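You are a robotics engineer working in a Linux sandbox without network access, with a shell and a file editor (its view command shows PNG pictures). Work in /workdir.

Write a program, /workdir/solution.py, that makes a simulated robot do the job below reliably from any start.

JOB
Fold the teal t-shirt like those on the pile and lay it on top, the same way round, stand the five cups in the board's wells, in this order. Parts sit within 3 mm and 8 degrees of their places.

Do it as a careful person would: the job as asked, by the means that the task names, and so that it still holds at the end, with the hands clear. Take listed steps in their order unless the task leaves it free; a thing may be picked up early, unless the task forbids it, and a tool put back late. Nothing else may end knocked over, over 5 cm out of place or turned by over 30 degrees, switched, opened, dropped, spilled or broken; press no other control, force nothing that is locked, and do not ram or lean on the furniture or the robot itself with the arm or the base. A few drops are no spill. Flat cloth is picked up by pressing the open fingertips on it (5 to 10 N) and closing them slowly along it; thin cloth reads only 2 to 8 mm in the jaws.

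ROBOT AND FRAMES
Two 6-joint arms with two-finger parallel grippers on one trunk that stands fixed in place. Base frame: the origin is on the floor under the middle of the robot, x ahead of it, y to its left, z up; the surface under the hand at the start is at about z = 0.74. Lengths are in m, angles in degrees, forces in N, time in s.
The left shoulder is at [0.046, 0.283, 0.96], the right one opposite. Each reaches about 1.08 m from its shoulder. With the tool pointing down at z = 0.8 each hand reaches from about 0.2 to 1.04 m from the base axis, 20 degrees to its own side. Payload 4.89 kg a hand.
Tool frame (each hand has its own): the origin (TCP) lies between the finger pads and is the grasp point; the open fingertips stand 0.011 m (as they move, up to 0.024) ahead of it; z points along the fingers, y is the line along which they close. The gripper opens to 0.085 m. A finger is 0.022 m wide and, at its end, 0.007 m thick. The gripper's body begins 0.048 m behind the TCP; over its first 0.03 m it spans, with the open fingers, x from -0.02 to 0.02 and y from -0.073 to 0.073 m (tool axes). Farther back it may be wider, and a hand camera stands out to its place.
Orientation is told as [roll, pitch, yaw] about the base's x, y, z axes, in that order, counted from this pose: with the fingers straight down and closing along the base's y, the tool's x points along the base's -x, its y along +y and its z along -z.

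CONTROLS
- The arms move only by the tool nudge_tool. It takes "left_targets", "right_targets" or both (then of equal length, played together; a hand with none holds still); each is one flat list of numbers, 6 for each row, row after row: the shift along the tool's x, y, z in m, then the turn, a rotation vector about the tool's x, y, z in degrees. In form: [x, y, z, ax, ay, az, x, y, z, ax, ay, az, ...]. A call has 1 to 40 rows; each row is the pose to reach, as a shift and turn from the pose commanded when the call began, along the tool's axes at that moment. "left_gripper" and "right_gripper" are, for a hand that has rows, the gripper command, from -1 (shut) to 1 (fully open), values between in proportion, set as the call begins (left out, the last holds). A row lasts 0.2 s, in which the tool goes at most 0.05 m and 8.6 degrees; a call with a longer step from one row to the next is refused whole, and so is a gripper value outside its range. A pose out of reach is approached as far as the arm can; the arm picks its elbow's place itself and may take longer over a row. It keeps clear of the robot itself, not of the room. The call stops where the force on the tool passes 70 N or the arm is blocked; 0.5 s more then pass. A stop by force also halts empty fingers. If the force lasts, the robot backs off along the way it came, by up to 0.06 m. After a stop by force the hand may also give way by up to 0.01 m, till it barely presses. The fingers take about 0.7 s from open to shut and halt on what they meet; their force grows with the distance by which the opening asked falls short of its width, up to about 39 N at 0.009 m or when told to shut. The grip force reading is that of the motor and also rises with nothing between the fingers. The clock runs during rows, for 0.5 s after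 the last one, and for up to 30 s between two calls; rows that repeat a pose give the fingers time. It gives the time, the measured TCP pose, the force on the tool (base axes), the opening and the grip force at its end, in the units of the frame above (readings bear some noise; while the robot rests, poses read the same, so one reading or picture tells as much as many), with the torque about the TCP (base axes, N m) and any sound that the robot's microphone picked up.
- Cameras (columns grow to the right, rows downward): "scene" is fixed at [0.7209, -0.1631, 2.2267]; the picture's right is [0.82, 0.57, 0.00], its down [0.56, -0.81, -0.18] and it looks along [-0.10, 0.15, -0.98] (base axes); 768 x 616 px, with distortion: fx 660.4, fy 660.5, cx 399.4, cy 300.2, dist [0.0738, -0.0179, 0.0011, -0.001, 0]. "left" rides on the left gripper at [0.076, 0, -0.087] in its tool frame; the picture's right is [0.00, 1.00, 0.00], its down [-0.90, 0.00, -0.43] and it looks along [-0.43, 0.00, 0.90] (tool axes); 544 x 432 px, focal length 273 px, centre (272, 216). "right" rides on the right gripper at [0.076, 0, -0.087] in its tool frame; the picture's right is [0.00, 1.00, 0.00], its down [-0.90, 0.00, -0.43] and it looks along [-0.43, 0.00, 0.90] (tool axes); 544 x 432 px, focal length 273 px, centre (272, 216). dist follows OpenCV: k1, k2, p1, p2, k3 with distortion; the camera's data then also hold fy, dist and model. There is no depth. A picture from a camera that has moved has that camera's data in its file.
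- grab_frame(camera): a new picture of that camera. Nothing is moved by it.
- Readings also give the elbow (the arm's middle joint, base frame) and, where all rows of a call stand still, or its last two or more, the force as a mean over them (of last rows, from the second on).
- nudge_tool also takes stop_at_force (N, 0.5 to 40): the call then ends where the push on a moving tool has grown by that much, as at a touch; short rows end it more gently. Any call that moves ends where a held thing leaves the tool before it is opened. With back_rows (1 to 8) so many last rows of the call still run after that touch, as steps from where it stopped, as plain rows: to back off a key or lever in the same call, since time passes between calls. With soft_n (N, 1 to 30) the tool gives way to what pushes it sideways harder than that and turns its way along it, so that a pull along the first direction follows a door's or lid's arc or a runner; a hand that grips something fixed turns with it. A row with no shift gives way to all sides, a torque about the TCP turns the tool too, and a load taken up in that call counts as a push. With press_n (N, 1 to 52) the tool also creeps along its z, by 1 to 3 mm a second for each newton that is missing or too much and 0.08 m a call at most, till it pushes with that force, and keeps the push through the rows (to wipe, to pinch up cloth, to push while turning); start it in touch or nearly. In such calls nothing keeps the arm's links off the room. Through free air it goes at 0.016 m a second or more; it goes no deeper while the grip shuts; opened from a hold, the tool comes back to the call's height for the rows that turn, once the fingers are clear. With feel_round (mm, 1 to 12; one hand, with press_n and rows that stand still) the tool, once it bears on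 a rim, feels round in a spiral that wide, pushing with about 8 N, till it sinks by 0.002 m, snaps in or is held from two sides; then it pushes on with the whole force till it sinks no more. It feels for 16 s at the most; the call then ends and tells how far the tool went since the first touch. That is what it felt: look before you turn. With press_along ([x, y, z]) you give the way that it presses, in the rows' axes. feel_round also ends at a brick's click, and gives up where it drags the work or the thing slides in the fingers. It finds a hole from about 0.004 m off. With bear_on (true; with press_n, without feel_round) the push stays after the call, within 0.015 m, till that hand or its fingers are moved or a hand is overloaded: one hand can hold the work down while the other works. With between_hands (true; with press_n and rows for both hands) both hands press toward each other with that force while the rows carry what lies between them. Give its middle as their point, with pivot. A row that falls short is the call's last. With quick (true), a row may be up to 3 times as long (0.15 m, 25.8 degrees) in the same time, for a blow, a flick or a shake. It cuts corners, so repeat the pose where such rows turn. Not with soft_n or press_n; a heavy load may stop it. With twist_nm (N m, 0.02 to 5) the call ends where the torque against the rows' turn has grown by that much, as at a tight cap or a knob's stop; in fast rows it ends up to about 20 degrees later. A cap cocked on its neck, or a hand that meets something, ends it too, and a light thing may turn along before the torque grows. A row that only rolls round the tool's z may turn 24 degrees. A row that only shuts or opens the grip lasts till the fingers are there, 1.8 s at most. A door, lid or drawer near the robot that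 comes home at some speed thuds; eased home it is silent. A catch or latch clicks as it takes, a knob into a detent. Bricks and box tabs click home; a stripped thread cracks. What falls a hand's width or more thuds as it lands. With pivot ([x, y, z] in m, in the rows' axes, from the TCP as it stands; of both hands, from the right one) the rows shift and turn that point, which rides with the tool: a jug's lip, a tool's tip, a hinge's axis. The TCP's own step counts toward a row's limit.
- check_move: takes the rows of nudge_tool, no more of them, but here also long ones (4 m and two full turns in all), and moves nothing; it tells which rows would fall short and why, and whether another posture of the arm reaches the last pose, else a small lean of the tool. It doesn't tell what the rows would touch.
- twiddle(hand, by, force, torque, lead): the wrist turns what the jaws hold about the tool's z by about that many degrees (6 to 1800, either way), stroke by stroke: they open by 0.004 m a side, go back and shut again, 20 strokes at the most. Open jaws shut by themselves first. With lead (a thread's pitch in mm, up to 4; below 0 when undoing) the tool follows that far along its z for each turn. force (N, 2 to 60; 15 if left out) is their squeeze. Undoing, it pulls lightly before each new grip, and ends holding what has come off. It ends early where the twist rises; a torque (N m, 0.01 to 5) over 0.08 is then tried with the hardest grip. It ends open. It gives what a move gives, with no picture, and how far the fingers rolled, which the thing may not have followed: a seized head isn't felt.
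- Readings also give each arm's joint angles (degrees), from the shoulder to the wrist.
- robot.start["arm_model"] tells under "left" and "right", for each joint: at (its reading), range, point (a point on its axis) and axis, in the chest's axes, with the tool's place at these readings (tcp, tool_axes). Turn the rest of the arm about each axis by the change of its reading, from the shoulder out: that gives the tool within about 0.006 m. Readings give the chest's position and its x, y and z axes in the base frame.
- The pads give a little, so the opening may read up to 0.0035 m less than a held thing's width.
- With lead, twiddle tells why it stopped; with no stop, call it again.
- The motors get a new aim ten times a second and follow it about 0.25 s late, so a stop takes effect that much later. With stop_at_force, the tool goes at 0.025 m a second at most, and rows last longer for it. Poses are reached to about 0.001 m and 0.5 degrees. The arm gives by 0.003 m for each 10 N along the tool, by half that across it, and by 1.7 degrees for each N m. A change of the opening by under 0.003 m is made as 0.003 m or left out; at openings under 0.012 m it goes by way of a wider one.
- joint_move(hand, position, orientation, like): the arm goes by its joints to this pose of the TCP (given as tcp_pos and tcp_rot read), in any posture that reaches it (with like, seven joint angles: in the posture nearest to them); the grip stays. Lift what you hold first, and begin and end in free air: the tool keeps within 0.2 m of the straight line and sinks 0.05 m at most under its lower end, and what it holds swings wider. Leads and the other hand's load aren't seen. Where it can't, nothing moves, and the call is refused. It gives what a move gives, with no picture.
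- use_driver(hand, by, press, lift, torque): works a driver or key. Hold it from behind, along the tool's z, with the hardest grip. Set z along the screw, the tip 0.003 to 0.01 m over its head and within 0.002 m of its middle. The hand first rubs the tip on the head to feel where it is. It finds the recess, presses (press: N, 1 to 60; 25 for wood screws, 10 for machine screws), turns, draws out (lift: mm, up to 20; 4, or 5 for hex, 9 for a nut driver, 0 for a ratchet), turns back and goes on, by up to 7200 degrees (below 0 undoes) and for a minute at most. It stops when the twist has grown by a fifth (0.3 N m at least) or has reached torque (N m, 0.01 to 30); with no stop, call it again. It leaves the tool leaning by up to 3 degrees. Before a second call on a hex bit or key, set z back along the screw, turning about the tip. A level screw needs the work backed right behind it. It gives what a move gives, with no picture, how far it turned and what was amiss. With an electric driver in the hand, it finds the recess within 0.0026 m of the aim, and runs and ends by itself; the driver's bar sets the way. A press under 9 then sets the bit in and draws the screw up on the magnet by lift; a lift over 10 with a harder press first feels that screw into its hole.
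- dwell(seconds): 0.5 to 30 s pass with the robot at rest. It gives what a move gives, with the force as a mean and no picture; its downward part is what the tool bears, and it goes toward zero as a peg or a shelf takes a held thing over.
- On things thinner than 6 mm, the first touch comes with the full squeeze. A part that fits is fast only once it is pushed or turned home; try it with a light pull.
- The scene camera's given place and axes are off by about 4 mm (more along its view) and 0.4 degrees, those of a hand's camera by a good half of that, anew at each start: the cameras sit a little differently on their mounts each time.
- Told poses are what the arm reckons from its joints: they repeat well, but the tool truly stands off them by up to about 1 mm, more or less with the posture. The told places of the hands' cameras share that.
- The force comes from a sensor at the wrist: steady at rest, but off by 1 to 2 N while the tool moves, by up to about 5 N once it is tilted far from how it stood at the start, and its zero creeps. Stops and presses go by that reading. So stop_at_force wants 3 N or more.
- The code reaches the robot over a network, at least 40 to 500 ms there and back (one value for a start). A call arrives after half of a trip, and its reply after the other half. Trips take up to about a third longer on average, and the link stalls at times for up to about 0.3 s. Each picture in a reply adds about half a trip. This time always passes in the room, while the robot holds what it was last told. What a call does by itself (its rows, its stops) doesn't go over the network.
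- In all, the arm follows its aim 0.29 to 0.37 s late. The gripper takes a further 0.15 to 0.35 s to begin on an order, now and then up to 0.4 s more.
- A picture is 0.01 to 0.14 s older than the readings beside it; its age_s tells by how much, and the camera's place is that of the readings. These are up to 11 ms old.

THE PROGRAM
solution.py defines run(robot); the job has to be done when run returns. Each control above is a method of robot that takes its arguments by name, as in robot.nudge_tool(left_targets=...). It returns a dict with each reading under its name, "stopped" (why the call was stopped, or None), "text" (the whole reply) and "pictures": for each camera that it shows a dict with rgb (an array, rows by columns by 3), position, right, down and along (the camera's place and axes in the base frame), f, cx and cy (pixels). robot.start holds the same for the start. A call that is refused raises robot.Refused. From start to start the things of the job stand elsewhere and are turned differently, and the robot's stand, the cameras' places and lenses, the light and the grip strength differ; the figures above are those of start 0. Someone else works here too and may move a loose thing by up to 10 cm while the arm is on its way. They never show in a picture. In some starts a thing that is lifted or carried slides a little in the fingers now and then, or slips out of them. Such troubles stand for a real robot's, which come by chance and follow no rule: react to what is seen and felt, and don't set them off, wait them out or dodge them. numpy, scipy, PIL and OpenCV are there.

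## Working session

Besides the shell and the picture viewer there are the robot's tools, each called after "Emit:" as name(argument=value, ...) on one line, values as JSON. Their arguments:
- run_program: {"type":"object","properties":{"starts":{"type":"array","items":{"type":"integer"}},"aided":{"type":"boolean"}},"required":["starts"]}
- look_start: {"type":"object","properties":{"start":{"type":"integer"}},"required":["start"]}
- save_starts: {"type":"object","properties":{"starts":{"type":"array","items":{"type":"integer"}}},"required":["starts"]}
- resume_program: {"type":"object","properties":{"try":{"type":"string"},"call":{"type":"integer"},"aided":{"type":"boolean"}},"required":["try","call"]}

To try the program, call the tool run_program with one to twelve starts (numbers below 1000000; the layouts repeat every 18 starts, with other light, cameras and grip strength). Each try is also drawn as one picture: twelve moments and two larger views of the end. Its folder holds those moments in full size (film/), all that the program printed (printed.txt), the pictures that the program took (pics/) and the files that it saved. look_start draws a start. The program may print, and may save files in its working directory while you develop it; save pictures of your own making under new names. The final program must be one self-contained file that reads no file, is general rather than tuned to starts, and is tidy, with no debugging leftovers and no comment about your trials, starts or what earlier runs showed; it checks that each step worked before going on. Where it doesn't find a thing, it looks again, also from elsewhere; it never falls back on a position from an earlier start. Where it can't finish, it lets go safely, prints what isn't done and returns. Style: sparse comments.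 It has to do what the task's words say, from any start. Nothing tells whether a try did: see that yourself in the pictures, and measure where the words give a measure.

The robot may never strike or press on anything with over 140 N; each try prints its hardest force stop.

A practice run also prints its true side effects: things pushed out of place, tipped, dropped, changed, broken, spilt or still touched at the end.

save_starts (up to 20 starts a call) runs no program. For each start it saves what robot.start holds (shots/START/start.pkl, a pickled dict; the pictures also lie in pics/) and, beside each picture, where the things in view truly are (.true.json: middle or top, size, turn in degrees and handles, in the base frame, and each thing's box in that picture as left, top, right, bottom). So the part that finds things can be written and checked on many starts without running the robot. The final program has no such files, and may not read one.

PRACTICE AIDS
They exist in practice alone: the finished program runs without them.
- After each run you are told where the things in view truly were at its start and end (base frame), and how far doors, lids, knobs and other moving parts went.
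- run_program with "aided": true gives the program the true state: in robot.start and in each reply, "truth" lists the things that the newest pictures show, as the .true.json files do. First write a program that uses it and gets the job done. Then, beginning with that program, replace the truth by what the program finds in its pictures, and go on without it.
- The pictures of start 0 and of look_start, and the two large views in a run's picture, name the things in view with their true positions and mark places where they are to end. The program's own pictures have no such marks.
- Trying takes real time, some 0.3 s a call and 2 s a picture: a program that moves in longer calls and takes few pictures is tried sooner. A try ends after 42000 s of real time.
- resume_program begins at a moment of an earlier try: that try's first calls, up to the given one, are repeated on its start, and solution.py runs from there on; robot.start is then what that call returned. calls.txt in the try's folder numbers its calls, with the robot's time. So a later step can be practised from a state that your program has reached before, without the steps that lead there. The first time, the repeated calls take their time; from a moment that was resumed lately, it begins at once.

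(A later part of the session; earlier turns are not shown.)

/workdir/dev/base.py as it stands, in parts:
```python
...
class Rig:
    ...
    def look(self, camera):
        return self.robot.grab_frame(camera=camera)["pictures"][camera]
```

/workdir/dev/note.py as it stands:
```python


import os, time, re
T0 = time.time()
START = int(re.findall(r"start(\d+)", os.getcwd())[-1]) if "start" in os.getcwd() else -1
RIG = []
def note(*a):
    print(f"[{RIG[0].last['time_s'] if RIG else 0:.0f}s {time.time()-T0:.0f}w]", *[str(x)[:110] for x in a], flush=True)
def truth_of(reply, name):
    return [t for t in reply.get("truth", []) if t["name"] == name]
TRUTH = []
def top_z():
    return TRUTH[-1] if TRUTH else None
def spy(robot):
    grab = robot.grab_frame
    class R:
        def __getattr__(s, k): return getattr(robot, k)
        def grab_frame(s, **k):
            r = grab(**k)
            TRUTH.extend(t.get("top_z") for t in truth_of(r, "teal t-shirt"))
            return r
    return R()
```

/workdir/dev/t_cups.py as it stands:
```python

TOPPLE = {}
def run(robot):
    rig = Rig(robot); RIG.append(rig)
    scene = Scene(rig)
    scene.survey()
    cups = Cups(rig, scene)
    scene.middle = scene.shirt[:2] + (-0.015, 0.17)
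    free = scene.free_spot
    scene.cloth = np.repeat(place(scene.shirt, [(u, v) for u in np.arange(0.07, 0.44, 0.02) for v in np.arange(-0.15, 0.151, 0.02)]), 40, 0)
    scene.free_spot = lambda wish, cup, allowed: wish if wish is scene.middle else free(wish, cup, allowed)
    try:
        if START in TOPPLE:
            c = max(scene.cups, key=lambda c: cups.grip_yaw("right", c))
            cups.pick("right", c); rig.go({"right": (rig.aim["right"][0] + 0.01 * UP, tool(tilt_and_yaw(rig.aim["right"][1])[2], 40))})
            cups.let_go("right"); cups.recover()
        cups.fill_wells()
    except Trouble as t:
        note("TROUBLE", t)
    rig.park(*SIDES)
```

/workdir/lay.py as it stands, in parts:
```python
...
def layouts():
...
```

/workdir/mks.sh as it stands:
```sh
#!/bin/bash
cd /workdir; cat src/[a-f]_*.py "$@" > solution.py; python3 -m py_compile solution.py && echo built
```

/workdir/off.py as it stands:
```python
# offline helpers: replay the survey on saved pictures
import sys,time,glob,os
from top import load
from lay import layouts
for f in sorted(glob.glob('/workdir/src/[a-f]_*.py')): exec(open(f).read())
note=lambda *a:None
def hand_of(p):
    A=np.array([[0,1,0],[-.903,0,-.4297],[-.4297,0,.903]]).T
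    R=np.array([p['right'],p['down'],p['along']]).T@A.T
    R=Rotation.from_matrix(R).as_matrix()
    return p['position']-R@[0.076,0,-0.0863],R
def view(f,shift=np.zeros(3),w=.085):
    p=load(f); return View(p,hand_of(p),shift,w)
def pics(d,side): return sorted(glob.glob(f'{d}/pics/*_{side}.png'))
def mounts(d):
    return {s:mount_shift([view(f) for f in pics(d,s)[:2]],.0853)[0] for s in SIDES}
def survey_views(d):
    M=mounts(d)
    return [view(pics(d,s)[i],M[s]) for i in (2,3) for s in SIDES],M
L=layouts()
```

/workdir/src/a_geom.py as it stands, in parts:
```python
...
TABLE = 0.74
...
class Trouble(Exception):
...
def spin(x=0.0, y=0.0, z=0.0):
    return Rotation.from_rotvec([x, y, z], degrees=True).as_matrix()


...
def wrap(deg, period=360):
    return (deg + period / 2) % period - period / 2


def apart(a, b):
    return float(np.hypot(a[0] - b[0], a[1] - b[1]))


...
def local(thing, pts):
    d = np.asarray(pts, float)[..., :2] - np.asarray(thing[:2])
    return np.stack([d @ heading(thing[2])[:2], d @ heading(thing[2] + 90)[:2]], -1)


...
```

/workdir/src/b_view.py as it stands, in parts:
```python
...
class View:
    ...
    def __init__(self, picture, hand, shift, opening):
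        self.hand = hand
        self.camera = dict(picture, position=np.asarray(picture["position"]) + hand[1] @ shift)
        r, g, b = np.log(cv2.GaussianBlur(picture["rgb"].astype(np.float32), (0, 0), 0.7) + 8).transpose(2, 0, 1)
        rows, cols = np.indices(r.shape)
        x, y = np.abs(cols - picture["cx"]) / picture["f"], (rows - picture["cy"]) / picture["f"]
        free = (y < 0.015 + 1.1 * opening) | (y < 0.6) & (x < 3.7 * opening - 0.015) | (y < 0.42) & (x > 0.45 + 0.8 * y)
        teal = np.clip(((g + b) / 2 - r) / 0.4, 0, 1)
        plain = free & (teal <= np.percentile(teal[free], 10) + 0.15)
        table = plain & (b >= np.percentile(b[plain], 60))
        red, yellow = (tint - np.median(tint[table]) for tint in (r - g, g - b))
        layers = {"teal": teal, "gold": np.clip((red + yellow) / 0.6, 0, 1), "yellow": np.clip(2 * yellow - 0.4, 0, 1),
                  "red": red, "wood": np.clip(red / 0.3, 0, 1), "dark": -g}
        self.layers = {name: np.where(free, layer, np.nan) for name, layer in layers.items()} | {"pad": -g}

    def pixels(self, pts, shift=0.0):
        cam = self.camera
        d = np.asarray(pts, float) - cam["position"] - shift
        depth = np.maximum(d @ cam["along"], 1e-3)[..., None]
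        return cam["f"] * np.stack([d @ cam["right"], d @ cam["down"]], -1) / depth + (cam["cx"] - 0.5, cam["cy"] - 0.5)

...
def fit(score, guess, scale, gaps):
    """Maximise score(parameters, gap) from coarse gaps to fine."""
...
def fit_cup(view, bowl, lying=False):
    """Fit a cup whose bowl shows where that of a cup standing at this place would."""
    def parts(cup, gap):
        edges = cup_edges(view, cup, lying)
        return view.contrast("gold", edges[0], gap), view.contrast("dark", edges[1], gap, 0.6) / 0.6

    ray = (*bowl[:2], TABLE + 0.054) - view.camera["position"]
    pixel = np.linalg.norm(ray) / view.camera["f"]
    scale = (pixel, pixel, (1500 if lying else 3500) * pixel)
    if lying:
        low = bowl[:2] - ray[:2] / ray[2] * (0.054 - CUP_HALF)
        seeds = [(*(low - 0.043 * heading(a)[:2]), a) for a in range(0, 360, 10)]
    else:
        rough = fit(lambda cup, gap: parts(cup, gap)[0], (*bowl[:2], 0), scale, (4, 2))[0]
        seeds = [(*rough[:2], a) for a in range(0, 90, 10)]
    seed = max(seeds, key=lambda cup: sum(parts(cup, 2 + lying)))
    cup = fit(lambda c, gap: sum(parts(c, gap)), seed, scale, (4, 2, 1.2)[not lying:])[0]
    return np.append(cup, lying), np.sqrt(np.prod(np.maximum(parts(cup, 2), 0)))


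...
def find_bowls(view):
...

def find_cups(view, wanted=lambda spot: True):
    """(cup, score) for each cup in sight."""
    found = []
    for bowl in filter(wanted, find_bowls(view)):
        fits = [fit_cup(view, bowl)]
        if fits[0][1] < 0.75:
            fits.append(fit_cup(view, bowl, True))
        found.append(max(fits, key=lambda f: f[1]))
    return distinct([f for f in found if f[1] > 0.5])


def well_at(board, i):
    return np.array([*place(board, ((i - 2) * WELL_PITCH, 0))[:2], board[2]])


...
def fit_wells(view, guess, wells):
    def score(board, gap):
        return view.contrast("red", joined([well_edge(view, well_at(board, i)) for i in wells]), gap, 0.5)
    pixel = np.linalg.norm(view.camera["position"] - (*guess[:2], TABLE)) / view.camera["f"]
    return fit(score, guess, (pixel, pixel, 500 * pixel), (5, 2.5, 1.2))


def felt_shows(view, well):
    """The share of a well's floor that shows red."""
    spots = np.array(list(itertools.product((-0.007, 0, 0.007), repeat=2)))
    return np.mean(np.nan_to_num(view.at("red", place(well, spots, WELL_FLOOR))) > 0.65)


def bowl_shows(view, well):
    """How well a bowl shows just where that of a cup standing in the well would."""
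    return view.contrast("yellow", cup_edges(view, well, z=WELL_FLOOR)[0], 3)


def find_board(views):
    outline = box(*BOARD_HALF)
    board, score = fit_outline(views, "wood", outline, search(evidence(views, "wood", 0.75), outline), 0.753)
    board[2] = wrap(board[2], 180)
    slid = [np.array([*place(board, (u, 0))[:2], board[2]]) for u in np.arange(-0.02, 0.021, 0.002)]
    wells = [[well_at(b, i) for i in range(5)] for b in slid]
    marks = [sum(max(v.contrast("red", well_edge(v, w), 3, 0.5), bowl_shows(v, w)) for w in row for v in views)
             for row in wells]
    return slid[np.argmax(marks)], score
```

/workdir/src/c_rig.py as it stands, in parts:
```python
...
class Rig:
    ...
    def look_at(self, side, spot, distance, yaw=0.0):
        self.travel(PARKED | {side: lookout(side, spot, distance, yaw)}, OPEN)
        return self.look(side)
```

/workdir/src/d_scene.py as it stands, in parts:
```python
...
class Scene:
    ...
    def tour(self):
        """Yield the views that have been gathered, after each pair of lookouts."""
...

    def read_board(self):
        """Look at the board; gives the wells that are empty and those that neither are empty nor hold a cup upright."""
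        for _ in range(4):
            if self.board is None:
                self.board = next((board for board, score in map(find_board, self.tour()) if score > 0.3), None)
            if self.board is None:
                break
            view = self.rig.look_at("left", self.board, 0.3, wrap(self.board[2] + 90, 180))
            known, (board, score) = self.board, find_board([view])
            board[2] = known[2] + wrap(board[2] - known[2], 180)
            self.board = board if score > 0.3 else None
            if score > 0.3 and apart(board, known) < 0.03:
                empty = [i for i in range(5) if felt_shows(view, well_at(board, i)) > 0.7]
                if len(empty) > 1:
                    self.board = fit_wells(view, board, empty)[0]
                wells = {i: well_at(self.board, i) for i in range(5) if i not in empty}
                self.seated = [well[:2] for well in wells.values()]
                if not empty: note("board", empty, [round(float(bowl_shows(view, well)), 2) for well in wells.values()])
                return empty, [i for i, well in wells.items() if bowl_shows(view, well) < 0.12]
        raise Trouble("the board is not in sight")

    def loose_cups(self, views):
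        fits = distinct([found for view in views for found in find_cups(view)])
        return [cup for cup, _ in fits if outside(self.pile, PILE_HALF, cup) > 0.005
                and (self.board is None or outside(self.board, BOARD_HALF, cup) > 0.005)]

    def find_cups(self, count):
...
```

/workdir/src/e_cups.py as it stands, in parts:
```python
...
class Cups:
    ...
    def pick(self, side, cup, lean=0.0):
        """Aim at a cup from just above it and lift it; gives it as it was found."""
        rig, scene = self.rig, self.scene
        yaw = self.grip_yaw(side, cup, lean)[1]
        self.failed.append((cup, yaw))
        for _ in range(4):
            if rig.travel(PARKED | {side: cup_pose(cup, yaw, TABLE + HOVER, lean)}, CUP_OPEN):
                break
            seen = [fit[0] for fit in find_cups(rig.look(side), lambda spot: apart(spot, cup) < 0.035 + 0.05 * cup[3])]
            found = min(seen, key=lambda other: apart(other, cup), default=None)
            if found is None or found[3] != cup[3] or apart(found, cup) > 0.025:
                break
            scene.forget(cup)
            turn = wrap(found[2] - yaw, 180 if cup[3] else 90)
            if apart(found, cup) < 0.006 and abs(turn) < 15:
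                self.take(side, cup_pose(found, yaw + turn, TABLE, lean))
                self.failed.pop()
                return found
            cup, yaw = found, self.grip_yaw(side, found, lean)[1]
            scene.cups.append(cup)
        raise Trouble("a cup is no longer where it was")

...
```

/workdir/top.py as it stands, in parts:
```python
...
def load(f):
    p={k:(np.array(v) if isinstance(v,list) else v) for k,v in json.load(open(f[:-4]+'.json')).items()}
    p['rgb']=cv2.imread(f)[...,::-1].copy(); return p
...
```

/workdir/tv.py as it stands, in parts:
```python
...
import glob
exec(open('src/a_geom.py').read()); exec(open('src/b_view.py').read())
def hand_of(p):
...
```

```bash
cd /workdir && python3 - <<'EOF'
p='src/e_cups.py'; s=open(p).read()
a="""            if found is None or found[3] != cup[3] or apart(found, cup) > 0.025:
"""
assert a in s
s=s.replace(a,a+"""                note("unseen", np.round(cup, 3), None if found is None else np.round(found, 3))
""")
open(p,'w').write(s)
EOF
./mks.sh dev/note.py dev/t_cups.py
```

```text
built
```

Emit:
run_program(starts=[108,112,131,133,135,137], aided=true)

```text
start 108: the program ran to its end; ended at 273 s after 174 calls; force stops 0; side effects: none; picture: runs/028_start108/film.png
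truly, at the start (base frame, m): teal t-shirt middle [0.734, 0.05, 0.742], its own corners (two of the hem, then the upper outer ends) [[0.965, 0.217, 0.742], [0.965, -0.116, 0.742], [0.619, -0.202, 0.743], [0.619, 0.302, 0.743]], the middle of its top edge [0.531, 0.05, 0.742], 100% lying open; prize board middle [0.689, 0.434, 0.75], turned -73.0 degrees; prize cup middle [0.635, -0.308, 0.771], turned -105.0 degrees; prize cup middle [0.553, -0.217, 0.771], turned 48.0 degrees; prize cup middle [0.674, -0.387, 0.771], turned 13.0 degrees; prize cup middle [0.52, -0.391, 0.771], turned -89.0 degrees; prize cup middle [0.645, -0.485, 0.771], turned -74.0 degrees
truly, at the end (base frame, m): teal t-shirt middle [0.734, 0.05, 0.742], its own corners (two of the hem, then the upper outer ends) [[0.965, 0.217, 0.742], [0.965, -0.116, 0.742], [0.619, -0.202, 0.743], [0.619, 0.302, 0.743]], the middle of its top edge [0.531, 0.05, 0.742], 100% lying open; prize board middle [0.689, 0.433, 0.75], turned -73.0 degrees; prize cup middle [0.689, 0.432, 0.785], turned -73.0 degrees; prize cup middle [0.789, 0.463, 0.785], turned 107.0 degrees; prize cup middle [0.639, 0.417, 0.785], turned 17.0 degrees; prize cup middle [0.739, 0.447, 0.785], turned -73.0 degrees; prize cup middle [0.589, 0.402, 0.785], turned -73.0 degrees
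[271s 261w] board [] [0.81, 0.71, 0.49, 0.6, 0.78]

start 112: the program ran to its end; ended at 381 s after 236 calls; force stops 0; side effects: none; picture: runs/028_start112/film.png
truly, at the start (base frame, m): teal t-shirt middle [0.684, 0.15, 0.742], its own corners (two of the hem, then the upper outer ends) [[0.916, 0.316, 0.742], [0.915, -0.017, 0.742], [0.569, -0.103, 0.743], [0.569, 0.402, 0.743]], the middle of its top edge [0.481, 0.15, 0.742], 100% lying open; prize board middle [0.753, 0.46, 0.75], turned -82.0 degrees; prize cup middle [0.516, -0.112, 0.771], turned -128.0 degrees; prize cup middle [0.579, -0.151, 0.771], turned -104.0 degrees; prize cup middle [0.476, -0.253, 0.771], turned 55.0 degrees; prize cup middle [0.527, -0.358, 0.771], turned -125.0 degrees; prize cup middle [0.468, -0.182, 0.771], turned 82.0 degrees; folded teal t-shirt middle [0.803, -0.157, 0.771], turned -90.0 degrees; folded teal t-shirt middle [0.797, -0.163, 0.75], turned -93.0 degrees
truly, at the end (base frame, m): teal t-shirt middle [0.691, 0.158, 0.742], its own corners (two of the hem, then the upper outer ends) [[0.918, 0.315, 0.742], [0.912, -0.018, 0.742], [0.558, -0.086, 0.742], [0.605, 0.414, 0.742]], the middle of its top edge [0.495, 0.173, 0.742], 100% lying open; prize board middle [0.753, 0.461, 0.75], turned -82.0 degrees; prize cup middle [0.805, 0.468, 0.785], turned -82.0 degrees; prize cup middle [0.857, 0.475, 0.785], turned -82.0 degrees; prize cup middle [0.702, 0.454, 0.785], turned 97.0 degrees; prize cup middle [0.651, 0.448, 0.785], turned -82.0 degrees; prize cup middle [0.754, 0.461, 0.785], turned 7.0 degrees
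[201s 193w] unseen [ 0.531 -0.359 57.089  0.   ] None
[201s 193w] a cup is no longer where it was 0.0479 0.0479 None
[207s 202w] cups [[0.53, -0.36, 56.26, 0.0]]
[216s 209w] unseen [ 0.53  -0.359 56.263  0.   ] None
[216s 209w] a cup is no longer where it was 0.0479 0.0479 None
[222s 217w] cups [[0.53, -0.36, 54.92, 0.0]]
[231s 224w] unseen [ 0.53  -0.359 54.923  0.   ] None
[231s 224w] a cup is no longer where it was 0.0479 0.0479 None
[238s 232w] cups [[0.53, -0.36, 55.9, 0.0]]
[247s 239w] unseen [ 0.53  -0.359 55.895  0.   ] None
[247s 239w] a cup is no longer where it was 0.0479 0.0479 None
[253s 247w] cups [[0.53, -0.36, 54.07, 0.0]]
[264s 256w] unseen [ 0.53  -0.359 54.066  0.   ] None
[264s 256w] a cup is no longer where it was 0.0479 0.0479 None
[271s 264w] cups [[0.53, -0.36, 53.06, 0.0]]
[326s 319w] a cup slipped in the fingers 0.0292 0.0479 None
[338s 350w] cups [[0.56, 0.39, 13.7, 0.0]]
[378s 392w] board [] [0.62, 0.56, 0.44, 0.35, 0.53]

start 131: the program ran to its end; ended at 279 s after 161 calls; force stops 0; side effects: none; picture: runs/028_start131/film.png
truly, at the start (base frame, m): teal t-shirt middle [0.684, 0.05, 0.742], its own corners (two of the hem, then the upper outer ends) [[0.916, 0.216, 0.742], [0.915, -0.117, 0.742], [0.569, -0.203, 0.743], [0.569, 0.302, 0.743]], the middle of its top edge [0.481, 0.05, 0.742], 100% lying open; prize board middle [0.749, 0.432, 0.75], turned -172.0 degrees; prize cup middle [0.672, -0.459, 0.771], turned -148.0 degrees; prize cup middle [0.494, -0.184, 0.771], turned -74.0 degrees; prize cup middle [0.643, -0.239, 0.771], turned 59.0 degrees; prize cup middle [0.578, -0.373, 0.771], turned -13.0 degrees; prize cup middle [0.55, -0.438, 0.771], turned 40.0 degrees; folded teal t-shirt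 middle [0.822, -0.303, 0.771], turned -98.0 degrees; folded teal t-shirt middle [0.815, -0.308, 0.75], turned -100.0 degrees
truly, at the end (base frame, m): teal t-shirt middle [0.684, 0.05, 0.742], its own corners (two of the hem, then the upper outer ends) [[0.916, 0.216, 0.742], [0.915, -0.117, 0.742], [0.569, -0.203, 0.743], [0.569, 0.302, 0.743]], the middle of its top edge [0.481, 0.05, 0.742], 100% lying open; prize board middle [0.749, 0.432, 0.75], turned -172.0 degrees; prize cup middle [0.749, 0.433, 0.785], turned 98.0 degrees; prize cup middle [0.764, 0.33, 0.785], turned -172.0 degrees; prize cup middle [0.757, 0.381, 0.785], turned 9.0 degrees; prize cup middle [0.735, 0.536, 0.785], turned -82.0 degrees; prize cup middle [0.742, 0.484, 0.785], turned -82.0 degrees
[276s 264w] board [] [0.43, 0.31, 0.42, 0.53, 0.62]

start 133: the program ran to its end; ended at 299 s after 186 calls; force stops 0; side effects: none; picture: runs/028_start133/film.png
truly, at the start (base frame, m): teal t-shirt middle [0.834, 0.1, 0.742], its own corners (two of the hem, then the upper outer ends) [[1.065, 0.267, 0.742], [1.065, -0.066, 0.742], [0.719, -0.152, 0.743], [0.719, 0.352, 0.743]], the middle of its top edge [0.631, 0.1, 0.742], 100% lying open; prize board middle [0.853, 0.529, 0.75], turned 69.0 degrees; prize cup middle [0.701, -0.217, 0.771], turned -168.0 degrees; prize cup middle [0.623, -0.328, 0.771], turned -61.0 degrees; prize cup middle [0.726, -0.307, 0.771], turned -147.0 degrees; prize cup middle [0.68, -0.15, 0.771], turned 133.0 degrees; prize cup middle [0.646, -0.216, 0.771], turned -173.0 degrees
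truly, at the end (base frame, m): teal t-shirt middle [0.834, 0.1, 0.742], its own corners (two of the hem, then the upper outer ends) [[1.065, 0.267, 0.742], [1.065, -0.067, 0.742], [0.719, -0.152, 0.743], [0.719, 0.352, 0.743]], the middle of its top edge [0.631, 0.1, 0.742], 100% lying open; prize board middle [0.852, 0.529, 0.75], turned 69.0 degrees; prize cup middle [0.851, 0.529, 0.785], turned 159.0 degrees; prize cup middle [0.804, 0.548, 0.785], turned -110.0 degrees; prize cup middle [0.755, 0.566, 0.785], turned 159.0 degrees; prize cup middle [0.9, 0.511, 0.785], turned 159.0 degrees; prize cup middle [0.949, 0.491, 0.785], turned 159.0 degrees
[26s 32w] high carry
[250s 265w] a cup slipped in the fingers 0.0287 0.0481 None
[261s 278w] cups [[0.72, 0.47, 75.79, 0.0]]
[297s 310w] board [] [0.8, 0.8, 0.61, 0.63, 0.66]

start 135: the program ran to its end; ended at 309 s after 187 calls; force stops 0; side effects: none; picture: runs/028_start135/film.png
truly, at the start (base frame, m): teal t-shirt middle [0.834, 0.0, 0.742], its own corners (two of the hem, then the upper outer ends) [[1.066, 0.166, 0.742], [1.065, -0.167, 0.742], [0.719, -0.253, 0.743], [0.719, 0.252, 0.743]], the middle of its top edge [0.631, 0.0, 0.742], 100% lying open; prize board middle [0.77, 0.364, 0.75], turned -82.0 degrees; prize cup middle [0.691, -0.348, 0.771], turned -95.0 degrees; prize cup middle [0.765, -0.346, 0.771], turned -140.0 degrees; prize cup middle [0.632, -0.304, 0.771], turned 161.0 degrees; prize cup middle [0.656, -0.508, 0.771], turned -165.0 degrees; prize cup middle [0.712, -0.452, 0.771], turned 139.0 degrees
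truly, at the end (base frame, m): teal t-shirt middle [0.834, 0.0, 0.742], its own corners (two of the hem, then the upper outer ends) [[1.066, 0.166, 0.742], [1.065, -0.167, 0.742], [0.719, -0.253, 0.743], [0.719, 0.252, 0.743]], the middle of its top edge [0.631, 0.0, 0.742], 100% lying open; prize board middle [0.77, 0.364, 0.75], turned -82.0 degrees; prize cup middle [0.874, 0.378, 0.785], turned -82.0 degrees; prize cup middle [0.719, 0.356, 0.785], turned -171.0 degrees; prize cup middle [0.821, 0.371, 0.785], turned -171.0 degrees; prize cup middle [0.771, 0.364, 0.785], turned -171.0 degrees; prize cup middle [0.667, 0.348, 0.785], turned -172.0 degrees
[307s 287w] board [] [0.45, 0.74, 0.44, 0.6, 0.67]

start 137: the program ran to its end; ended at 277 s after 161 calls; force stops 0; side effects: none; picture: runs/028_start137/film.png
truly, at the start (base frame, m): teal t-shirt middle [0.784, 0.15, 0.742], its own corners (two of the hem, then the upper outer ends) [[1.016, 0.316, 0.742], [1.015, -0.017, 0.742], [0.669, -0.103, 0.743], [0.669, 0.402, 0.743]], the middle of its top edge [0.581, 0.15, 0.742], 100% lying open; prize board middle [0.865, 0.461, 0.75], turned -93.0 degrees; prize cup middle [0.612, -0.347, 0.771], turned 14.0 degrees; prize cup middle [0.659, -0.251, 0.771], turned 86.0 degrees; prize cup middle [0.623, -0.085, 0.771], turned -12.0 degrees; prize cup middle [0.671, -0.383, 0.771], turned -135.0 degrees; prize cup middle [0.568, -0.124, 0.771], turned -5.0 degrees; folded teal t-shirt middle [0.823, -0.224, 0.771], turned -90.0 degrees; folded teal t-shirt middle [0.818, -0.23, 0.75], turned -93.0 degrees
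truly, at the end (base frame, m): teal t-shirt middle [0.784, 0.15, 0.742], its own corners (two of the hem, then the upper outer ends) [[1.016, 0.316, 0.742], [1.015, -0.017, 0.742], [0.669, -0.103, 0.743], [0.669, 0.402, 0.743]], the middle of its top edge [0.581, 0.15, 0.742], 100% lying open; prize board middle [0.865, 0.461, 0.75], turned -93.0 degrees; prize cup middle [0.814, 0.463, 0.785], turned -3.0 degrees; prize cup middle [0.865, 0.461, 0.785], turned 87.0 degrees; prize cup middle [0.916, 0.459, 0.785], turned -3.0 degrees; prize cup middle [0.761, 0.467, 0.785], turned -94.0 degrees; prize cup middle [0.968, 0.456, 0.785], turned -3.0 degrees
[275s 261w] board [] [0.75, 0.61, 0.61, 0.55, 0.53]
```

```bash
cd /workdir; d=runs/028_start112; awk '$2>190 && $2<285' $d/calls.txt | grep grab | tr '\n' ';'; ls $d/pics/*_right.png | tail -26 | xargs -n1 basename | tr '\n' ' '; cat > t17.py <<'EOF'
from off import *
import json
d=sys.argv[1]
for f in pics(d,'right')+pics(d,'left'):
    p=load(f)
    if p['position'][2]<.96 and np.hypot(p['position'][0]-.53,p['position'][1]+.36)<.12: print(f,np.round(p['position'],2))
EOF
python3 t17.py $d
```

```text
115 196.8 s grab_frame;118 200.8 s grab_frame;121 204.4 s grab_frame;122 204.8 s grab_frame;124 207.0 s grab_frame;125 207.4 s grab_frame;127 211.9 s grab_frame;130 215.8 s grab_frame;133 219.4 s grab_frame;134 219.8 s grab_frame;136 221.9 s grab_frame;137 222.3 s grab_frame;139 227.1 s grab_frame;142 231.6 s grab_frame;145 235.8 s grab_frame;146 236.1 s grab_frame;148 238.3 s grab_frame;149 238.6 s grab_frame;151 243.2 s grab_frame;154 247.1 s grab_frame;157 250.6 s grab_frame;158 251.0 s grab_frame;160 253.2 s grab_frame;161 253.5 s grab_frame;163 258.8 s grab_frame;166 264.5 s grab_frame;169 267.9 s grab_frame;170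 268.3 s grab_frame;172 271.2 s grab_frame;173 271.5 s grab_frame;175 276.4 s grab_frame;178 281.4 s grab_frame;000_right.png 003_right.png 006_right.png 010_right.png 013_right.png 104_right.png 145_right.png 150_right.png 153_right.png 159_right.png 163_right.png 166_right.png 172_right.png 176_right.png 179_right.png 185_right.png 189_right.png 192_right.png 198_right.png 202_right.png 205_right.png 211_right.png 244_right.png 247_right.png runs/028_start112/pics/145_right.png [ 0.47 -0.32  0.94]
runs/028_start112/pics/159_right.png [ 0.49 -0.42  0.94]
runs/028_start112/pics/172_right.png [ 0.57 -0.3   0.94]
runs/028_start112/pics/185_right.png [ 0.47 -0.32  0.94]
runs/028_start112/pics/198_right.png [ 0.49 -0.42  0.94]
runs/028_start112/pics/211_right.png [ 0.58 -0.3   0.94]
```

```bash
cd /workdir && cat > t18.py <<'EOF'
from off import *
ims=[]
for f in sys.argv[1:]:
    v=view(f,w=.048); p=load(f)
    b=find_bowls(v)
    print(f,[np.round(x[:2],3).tolist() for x in b],[[(np.round(c,3).tolist(),round(s,2)) for c,s in (fit_cup(v,x),)] for x in b if apart(x,(.527,-.358))<.04])
    ims.append(np.vstack([p['rgb'][...,::-1]]+[np.repeat((np.nan_to_num(v.layers[k],nan=.3)*255).astype(np.uint8)[...,None],3,2) for k in ('gold','yellow')]))
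cv2.imwrite('v/a.jpg',cv2.resize(np.hstack(ims),None,fx=.7,fy=.7))
EOF
python3 t18.py runs/028_start112/pics/{145,159,172,211}_right.png
```

```text
runs/028_start112/pics/145_right.png [[0.43, -0.335], [0.525, -0.36], [0.43, -0.455]] [[([0.525, -0.359, 55.194, 0.0], np.float64(0.46))]]
runs/028_start112/pics/159_right.png [[0.525, -0.355], [0.435, -0.365]] [[([0.525, -0.36, 78.939, 0.0], np.float64(0.45))]]
runs/028_start112/pics/172_right.png [[0.525, -0.365], [0.455, -0.24], [0.455, -0.3]] [[([0.525, -0.36, 56.054, 0.0], np.float64(0.57))]]
runs/028_start112/pics/211_right.png [[0.52, -0.365], [0.455, -0.24], [0.455, -0.305]] [[([0.527, -0.358, 54.35, 0.0], np.float64(0.6))]]
```

View /workdir/v/a.jpg

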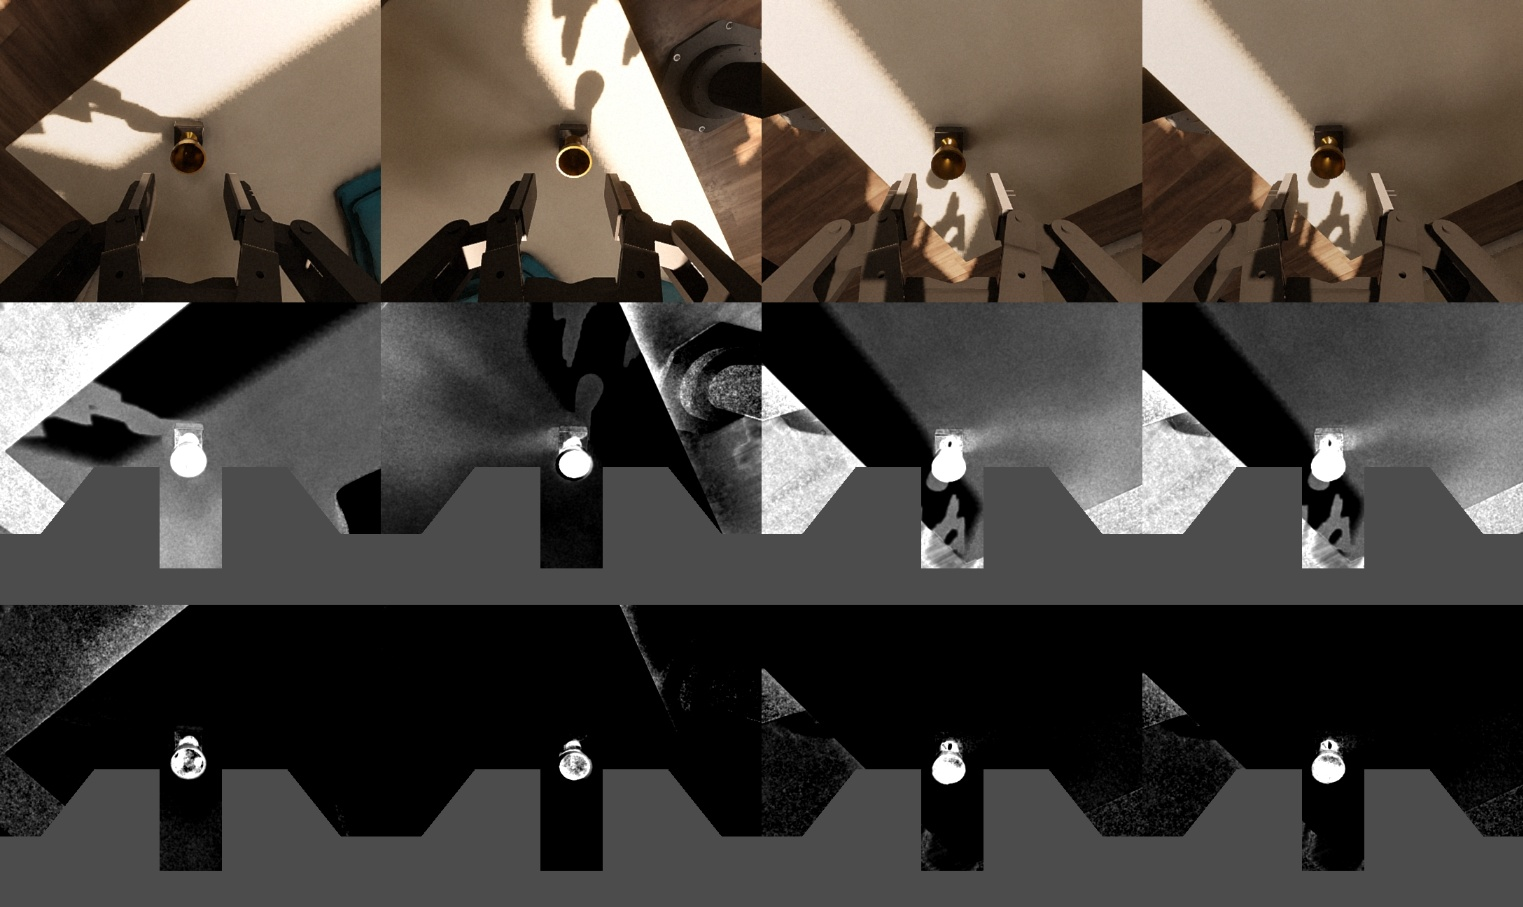

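```bash
cd /workdir && cat > t19.py <<'EOF'
from off import *
from multiprocessing import Pool
def job(f):
    p=load(f)
    if abs(p['position'][2]-.94)>.012: return None
    tcp,R=hand_of(p); 
    v=view(f,w=.048)
    fits=[max([fit_cup(v,x)],key=lambda f:f[1]) for x in find_bowls(v) if apart(x,tcp)<.03]
    if max(felt_shows(v,(tcp[0],tcp[1],0)),0)>.3 or tcp[1]>.3: return None
    return f,max([s for c,s in fits],default=0)
fs=[f for d in sys.argv[1:] for f in pics(d,'left')+pics(d,'right')]
with Pool(4) as P: r=[x for x in P.map(job,fs) if x]
print(len(r),np.round(np.percentile([s for f,s in r],[0,5,10,25,50,90]),2))
for f,s in sorted(r,key=lambda x:x[1])[:10]: print(f,round(s,2))
EOF
nproc; python3 t19.py runs/028_*; python3 - <<'EOF'
p='src/b_view.py'; s=open(p).read()
a="plain = free & (teal <= np.percentile(teal[free], 10) + 0.15)"
assert a in s
s=s.replace(a,"""lit = free & (np.maximum(r, g) <= max(np.log(235), np.percentile(r[free], 30)))
        plain = lit & (teal <= np.percentile(teal[lit], 10) + 0.15)""")
open(p,'w').write(s)
EOF
python3 t19.py runs/028_*
```

```text
2
49 [0.26 0.46 0.51 0.61 0.76 0.83]
runs/028_start112/pics/198_right.png 0.26
runs/028_start112/pics/082_left.png 0.31
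runs/028_start112/pics/159_right.png 0.45
runs/028_start112/pics/145_right.png 0.46
runs/028_start112/pics/185_right.png 0.51
runs/028_start112/pics/054_left.png 0.51
runs/028_start135/pics/186_right.png 0.56
runs/028_start133/pics/051_left.png 0.56
runs/028_start112/pics/172_right.png 0.57
runs/028_start112/pics/104_right.png 0.57
49 [0.33 0.52 0.58 0.63 0.76 0.83]
runs/028_start112/pics/082_left.png 0.33
runs/028_start112/pics/198_right.png 0.34
runs/028_start112/pics/159_right.png 0.49
runs/028_start135/pics/186_right.png 0.56
runs/028_start133/pics/051_left.png 0.56
runs/028_start112/pics/104_right.png 0.58
runs/028_start137/pics/049_left.png 0.58
runs/028_start135/pics/147_right.png 0.61
runs/028_start112/pics/172_right.png 0.61
runs/028_start133/pics/174_left.png 0.61
```

```bash
cd /workdir && python3 t18.py runs/028_start112/pics/{082_left,198_right}.png runs/028_start135/pics/186_right.png runs/028_start133/pics/051_left.png | cut -c1-250
```

```text
runs/028_start112/pics/082_left.png [[0.475, -0.255], [0.465, -0.18], [0.425, -0.24], [0.425, -0.255]] []
runs/028_start112/pics/198_right.png [[0.53, -0.355], [0.435, -0.365]] [[([0.532, -0.353, 49.014, 0.0], np.float64(0.34))]]
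runs/028_start135/pics/186_right.png [[0.71, -0.45], [0.59, -0.44]] []
runs/028_start133/pics/051_left.png [[0.68, -0.155], [0.705, -0.22]] []
```

View /workdir/v/a.jpg

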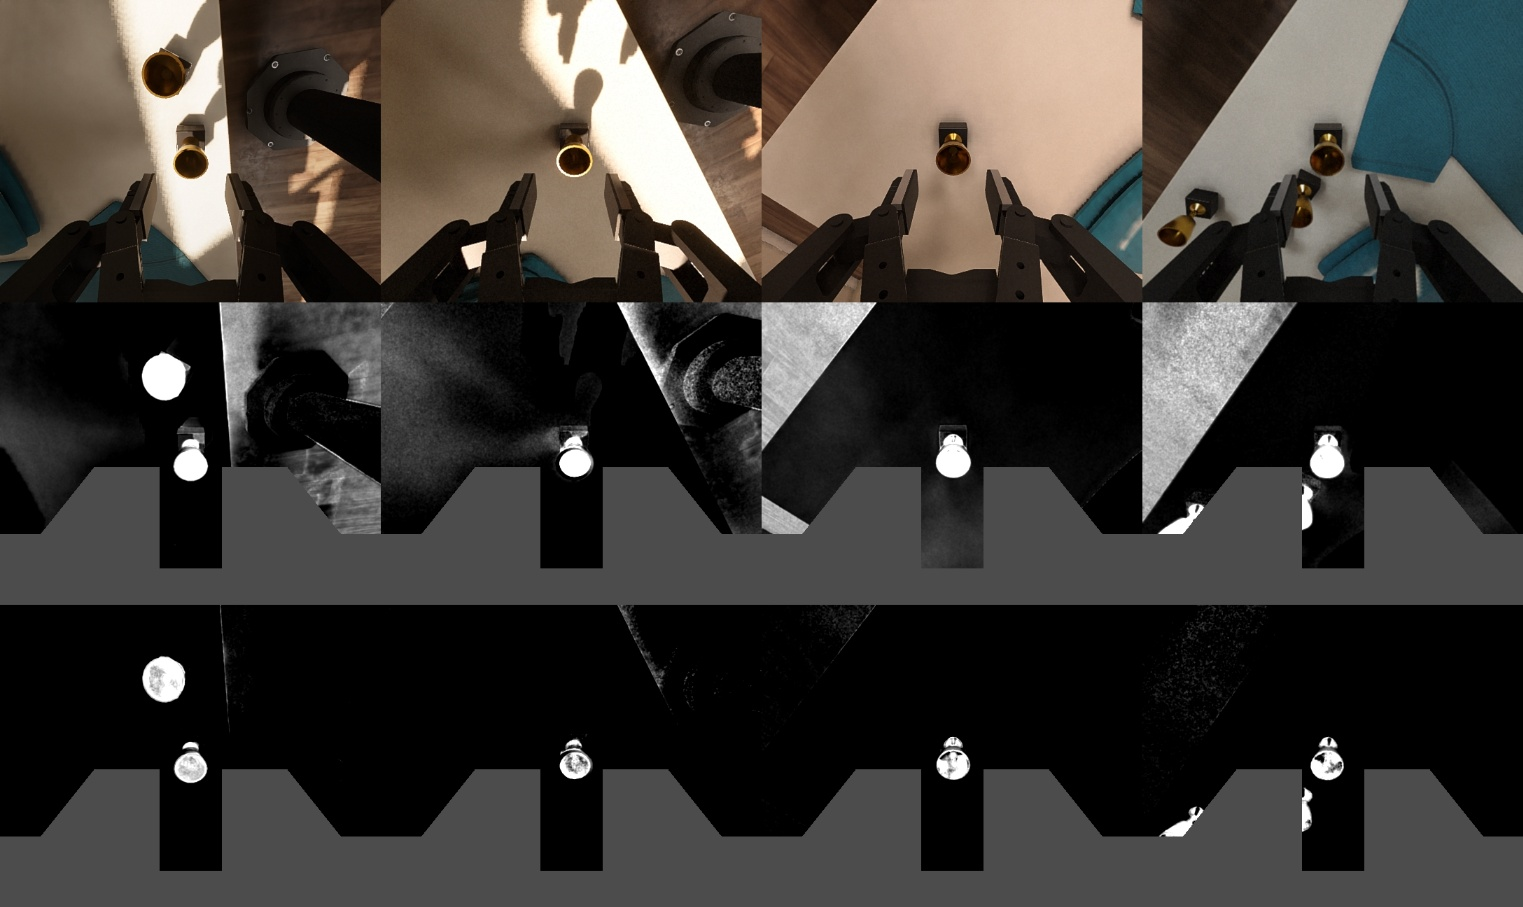

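```bash
cd /workdir && python3 - <<'EOF'
s=open('t19.py').read()
s=s.replace("v=view(f,w=.048)","v=view(f,M[f.split('/')[1]][f.split('_')[-1][:-4]],w=.048)").replace("fs=[f for","M={d.split('/')[1]:mounts(d) for d in sys.argv[1:]}\nfor k,m in M.items(): print(k,[np.round(1000*x,1).tolist() for x in m.values()])\nfs=[f for")
open('t19.py','w').write(s)
EOF
python3 t19.py runs/028_*; sed -i 's/np.sqrt(np.prod(np.maximum(parts(cup, 2), 0)))/np.sqrt(np.prod(np.maximum(parts(cup, max(2, 0.0025 \/ pixel)), 0)))/' src/b_view.py; python3 t19.py runs/028_* | tail -11
```

```text
028_start108 [[-1.1, 1.7, -2.5], [-1.7, -1.2, 1.9]]
028_start112 [[1.4, -0.4, -1.8], [1.7, 0.4, -3.1]]
028_start131 [[-2.4, -0.4, 1.7], [-0.9, -2.1, -1.5]]
028_start133 [[3.8, 1.2, -4.4], [0.6, 0.6, 1.3]]
028_start135 [[0.2, -0.6, -0.7], [0.3, 0.1, -4.8]]
028_start137 [[-0.2, -1.7, -5.4], [-0.3, 2.9, 8.8]]
49 [0.35 0.51 0.59 0.72 0.8  0.83]
runs/028_start112/pics/082_left.png 0.35
runs/028_start112/pics/159_right.png 0.47
runs/028_start112/pics/198_right.png 0.47
runs/028_start137/pics/156_right.png 0.55
runs/028_start137/pics/115_right.png 0.58
runs/028_start137/pics/072_right.png 0.59
runs/028_start112/pics/054_left.png 0.61
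runs/028_start112/pics/145_right.png 0.61
runs/028_start112/pics/185_right.png 0.62
runs/028_start112/pics/104_right.png 0.63
49 [0.53 0.7  0.73 0.84 0.88 0.9 ]
runs/028_start112/pics/082_left.png 0.53
runs/028_start112/pics/198_right.png 0.67
runs/028_start112/pics/159_right.png 0.68
runs/028_start112/pics/054_left.png 0.72
runs/028_start112/pics/185_right.png 0.73
runs/028_start112/pics/104_right.png 0.73
runs/028_start137/pics/115_right.png 0.73
runs/028_start112/pics/145_right.png 0.75
runs/028_start137/pics/156_right.png 0.75
runs/028_start137/pics/072_right.png 0.76
```

```bash
cd /workdir && python3 - <<'EOF'
def edit(p,*pairs):
    s=open(p).read()
    for a,b in pairs:
        assert a in s,a
        s=s.replace(a,b,1)
    open(p,'w').write(s)
edit('src/b_view.py',
("def find_cups(view, wanted=lambda spot: True):","def find_cups(view, wanted=lambda spot: True, least=0.5):"),
("if f[1] > 0.5])","if f[1] > least])"),
("def find_board(views):","def find_board(views, known=()):"),
("for u in np.arange(-0.02, 0.021, 0.002)]\n","for u in np.arange(-0.02, 0.021, 0.002)] + list(known)\n"))
edit('src/e_cups.py',
("""            seen = [fit[0] for fit in find_cups(rig.look(side), lambda spot: apart(spot, cup) < 0.035 + 0.05 * cup[3])]
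            found = min(seen, key=lambda other: apart(other, cup), default=None)""",
"""            seen = find_cups(rig.look(side), lambda spot: apart(spot, cup) < 0.035 + 0.05 * cup[3], 0.35)
            found = min((other for other, _ in seen), key=lambda other: apart(other, cup), default=None)"""))
s=open('src/d_scene.py').read()
old=s[s.index("    def read_board"):s.index("    def loose_cups")]
new='''    def read_board(self):
        """Look at the board; gives the empty wells, and those where two looks agree that a cup sits badly."""
        doubted = []
        for turn in (0, 25, -25, 0, 25, -25):
            if self.board is None:
                self.board = next((board for board, score in map(find_board, self.tour()) if score > 0.3), None)
            if self.board is None:
                break
            view = self.rig.look_at("left", self.board, 0.3, wrap(self.board[2] + 90, 180) + turn)
            known, (board, score) = self.board, find_board([view], [self.board])
            board[2] = known[2] + wrap(board[2] - known[2], 180)
            self.board = board if score > 0.3 else None
            if score > 0.3 and apart(board, known) < 0.03:
                empty = [i for i in range(5) if felt_shows(view, well_at(board, i)) > 0.7]
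                if len(empty) > 1:
                    self.board = fit_wells(view, board, empty)[0]
                wells = {i: well_at(self.board, i) for i in range(5) if i not in empty}
                self.seated = [well[:2] for well in wells.values()]
                amiss = [i for i, well in wells.items() if bowl_shows(view, well) < 0.12]
                if amiss or not empty: note("board", empty, [round(float(bowl_shows(view, well)), 2) for well in wells.values()])
                if set(amiss) <= set(doubted):
                    return empty, amiss
                doubted = amiss
        raise Trouble("the board is not in sight")

'''
edit('src/d_scene.py',(old,new))
EOF
cat > t20.py <<'EOF'
from off import *
from multiprocessing import Pool
def job(a):
    f,M,truth=a
    p=load(f); tcp,R=hand_of(p)
    aim=p['position']+0.3*(spin(*(R@[0,11,0]))@R)[:,2]
    v=view(f,M)
    c=v.pixels(np.array([*truth[:2],TABLE])); d=np.linalg.norm(p['position']-[*truth[:2],TABLE])
    if abs(d-.3)>.01 or abs(c[0]-272)>25: return None
    b,s=find_board([v])
    return f,round(s,2),np.round(1000*local(truth,b),1).tolist(),round(wrap(b[2]-truth[2],180),1),[round(float(felt_shows(v,well_at(b,i))),1) for i in range(5)],[round(float(bowl_shows(v,well_at(b,i))),2) for i in range(5)]
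import json,re
jobs=[]
for d in sys.argv[1:]:
    n=int(re.findall(r'start(\d+)',d)[0]); t=[x for x in L[n%18] if x['name']=='prize board'][0]
    M=mounts(d)['left']
    jobs+=[(f,M,np.array([*t['middle'][:2],t['turn']+90])) for f in pics(d,'left')]
with Pool(2) as P:
    for r in P.map(job,jobs):
        if r: print(*r)
EOF
python3 -c "
import lay; print(lay.layouts()[0])" | cut -c1-700; cat > dev/var.py <<'EOF'
STOP_AFTER = "cloth"
EOF
./mks.sh dev/note.py dev/t_full.py dev/var.py
```

```text
{'dir': '/workdir/runs/013_start18', 'neck': array([0.531, 0.05 , 0.742]), 'pile': array([ 0.87 , -0.241,  0.771]), 'pile_az': 12.0, 'board': array([0.689, 0.433, 0.75 ]), 'board_az': 17.0, 'cups': [(array([ 0.635, -0.308,  0.771]), -105.0), (array([ 0.553, -0.217,  0.771]), 48.0), (array([ 0.674, -0.387,  0.771]), 13.0), (array([ 0.52 , -0.391,  0.771]), -89.0), (array([ 0.644, -0.486,  0.771]), -74.0)]}
built
```

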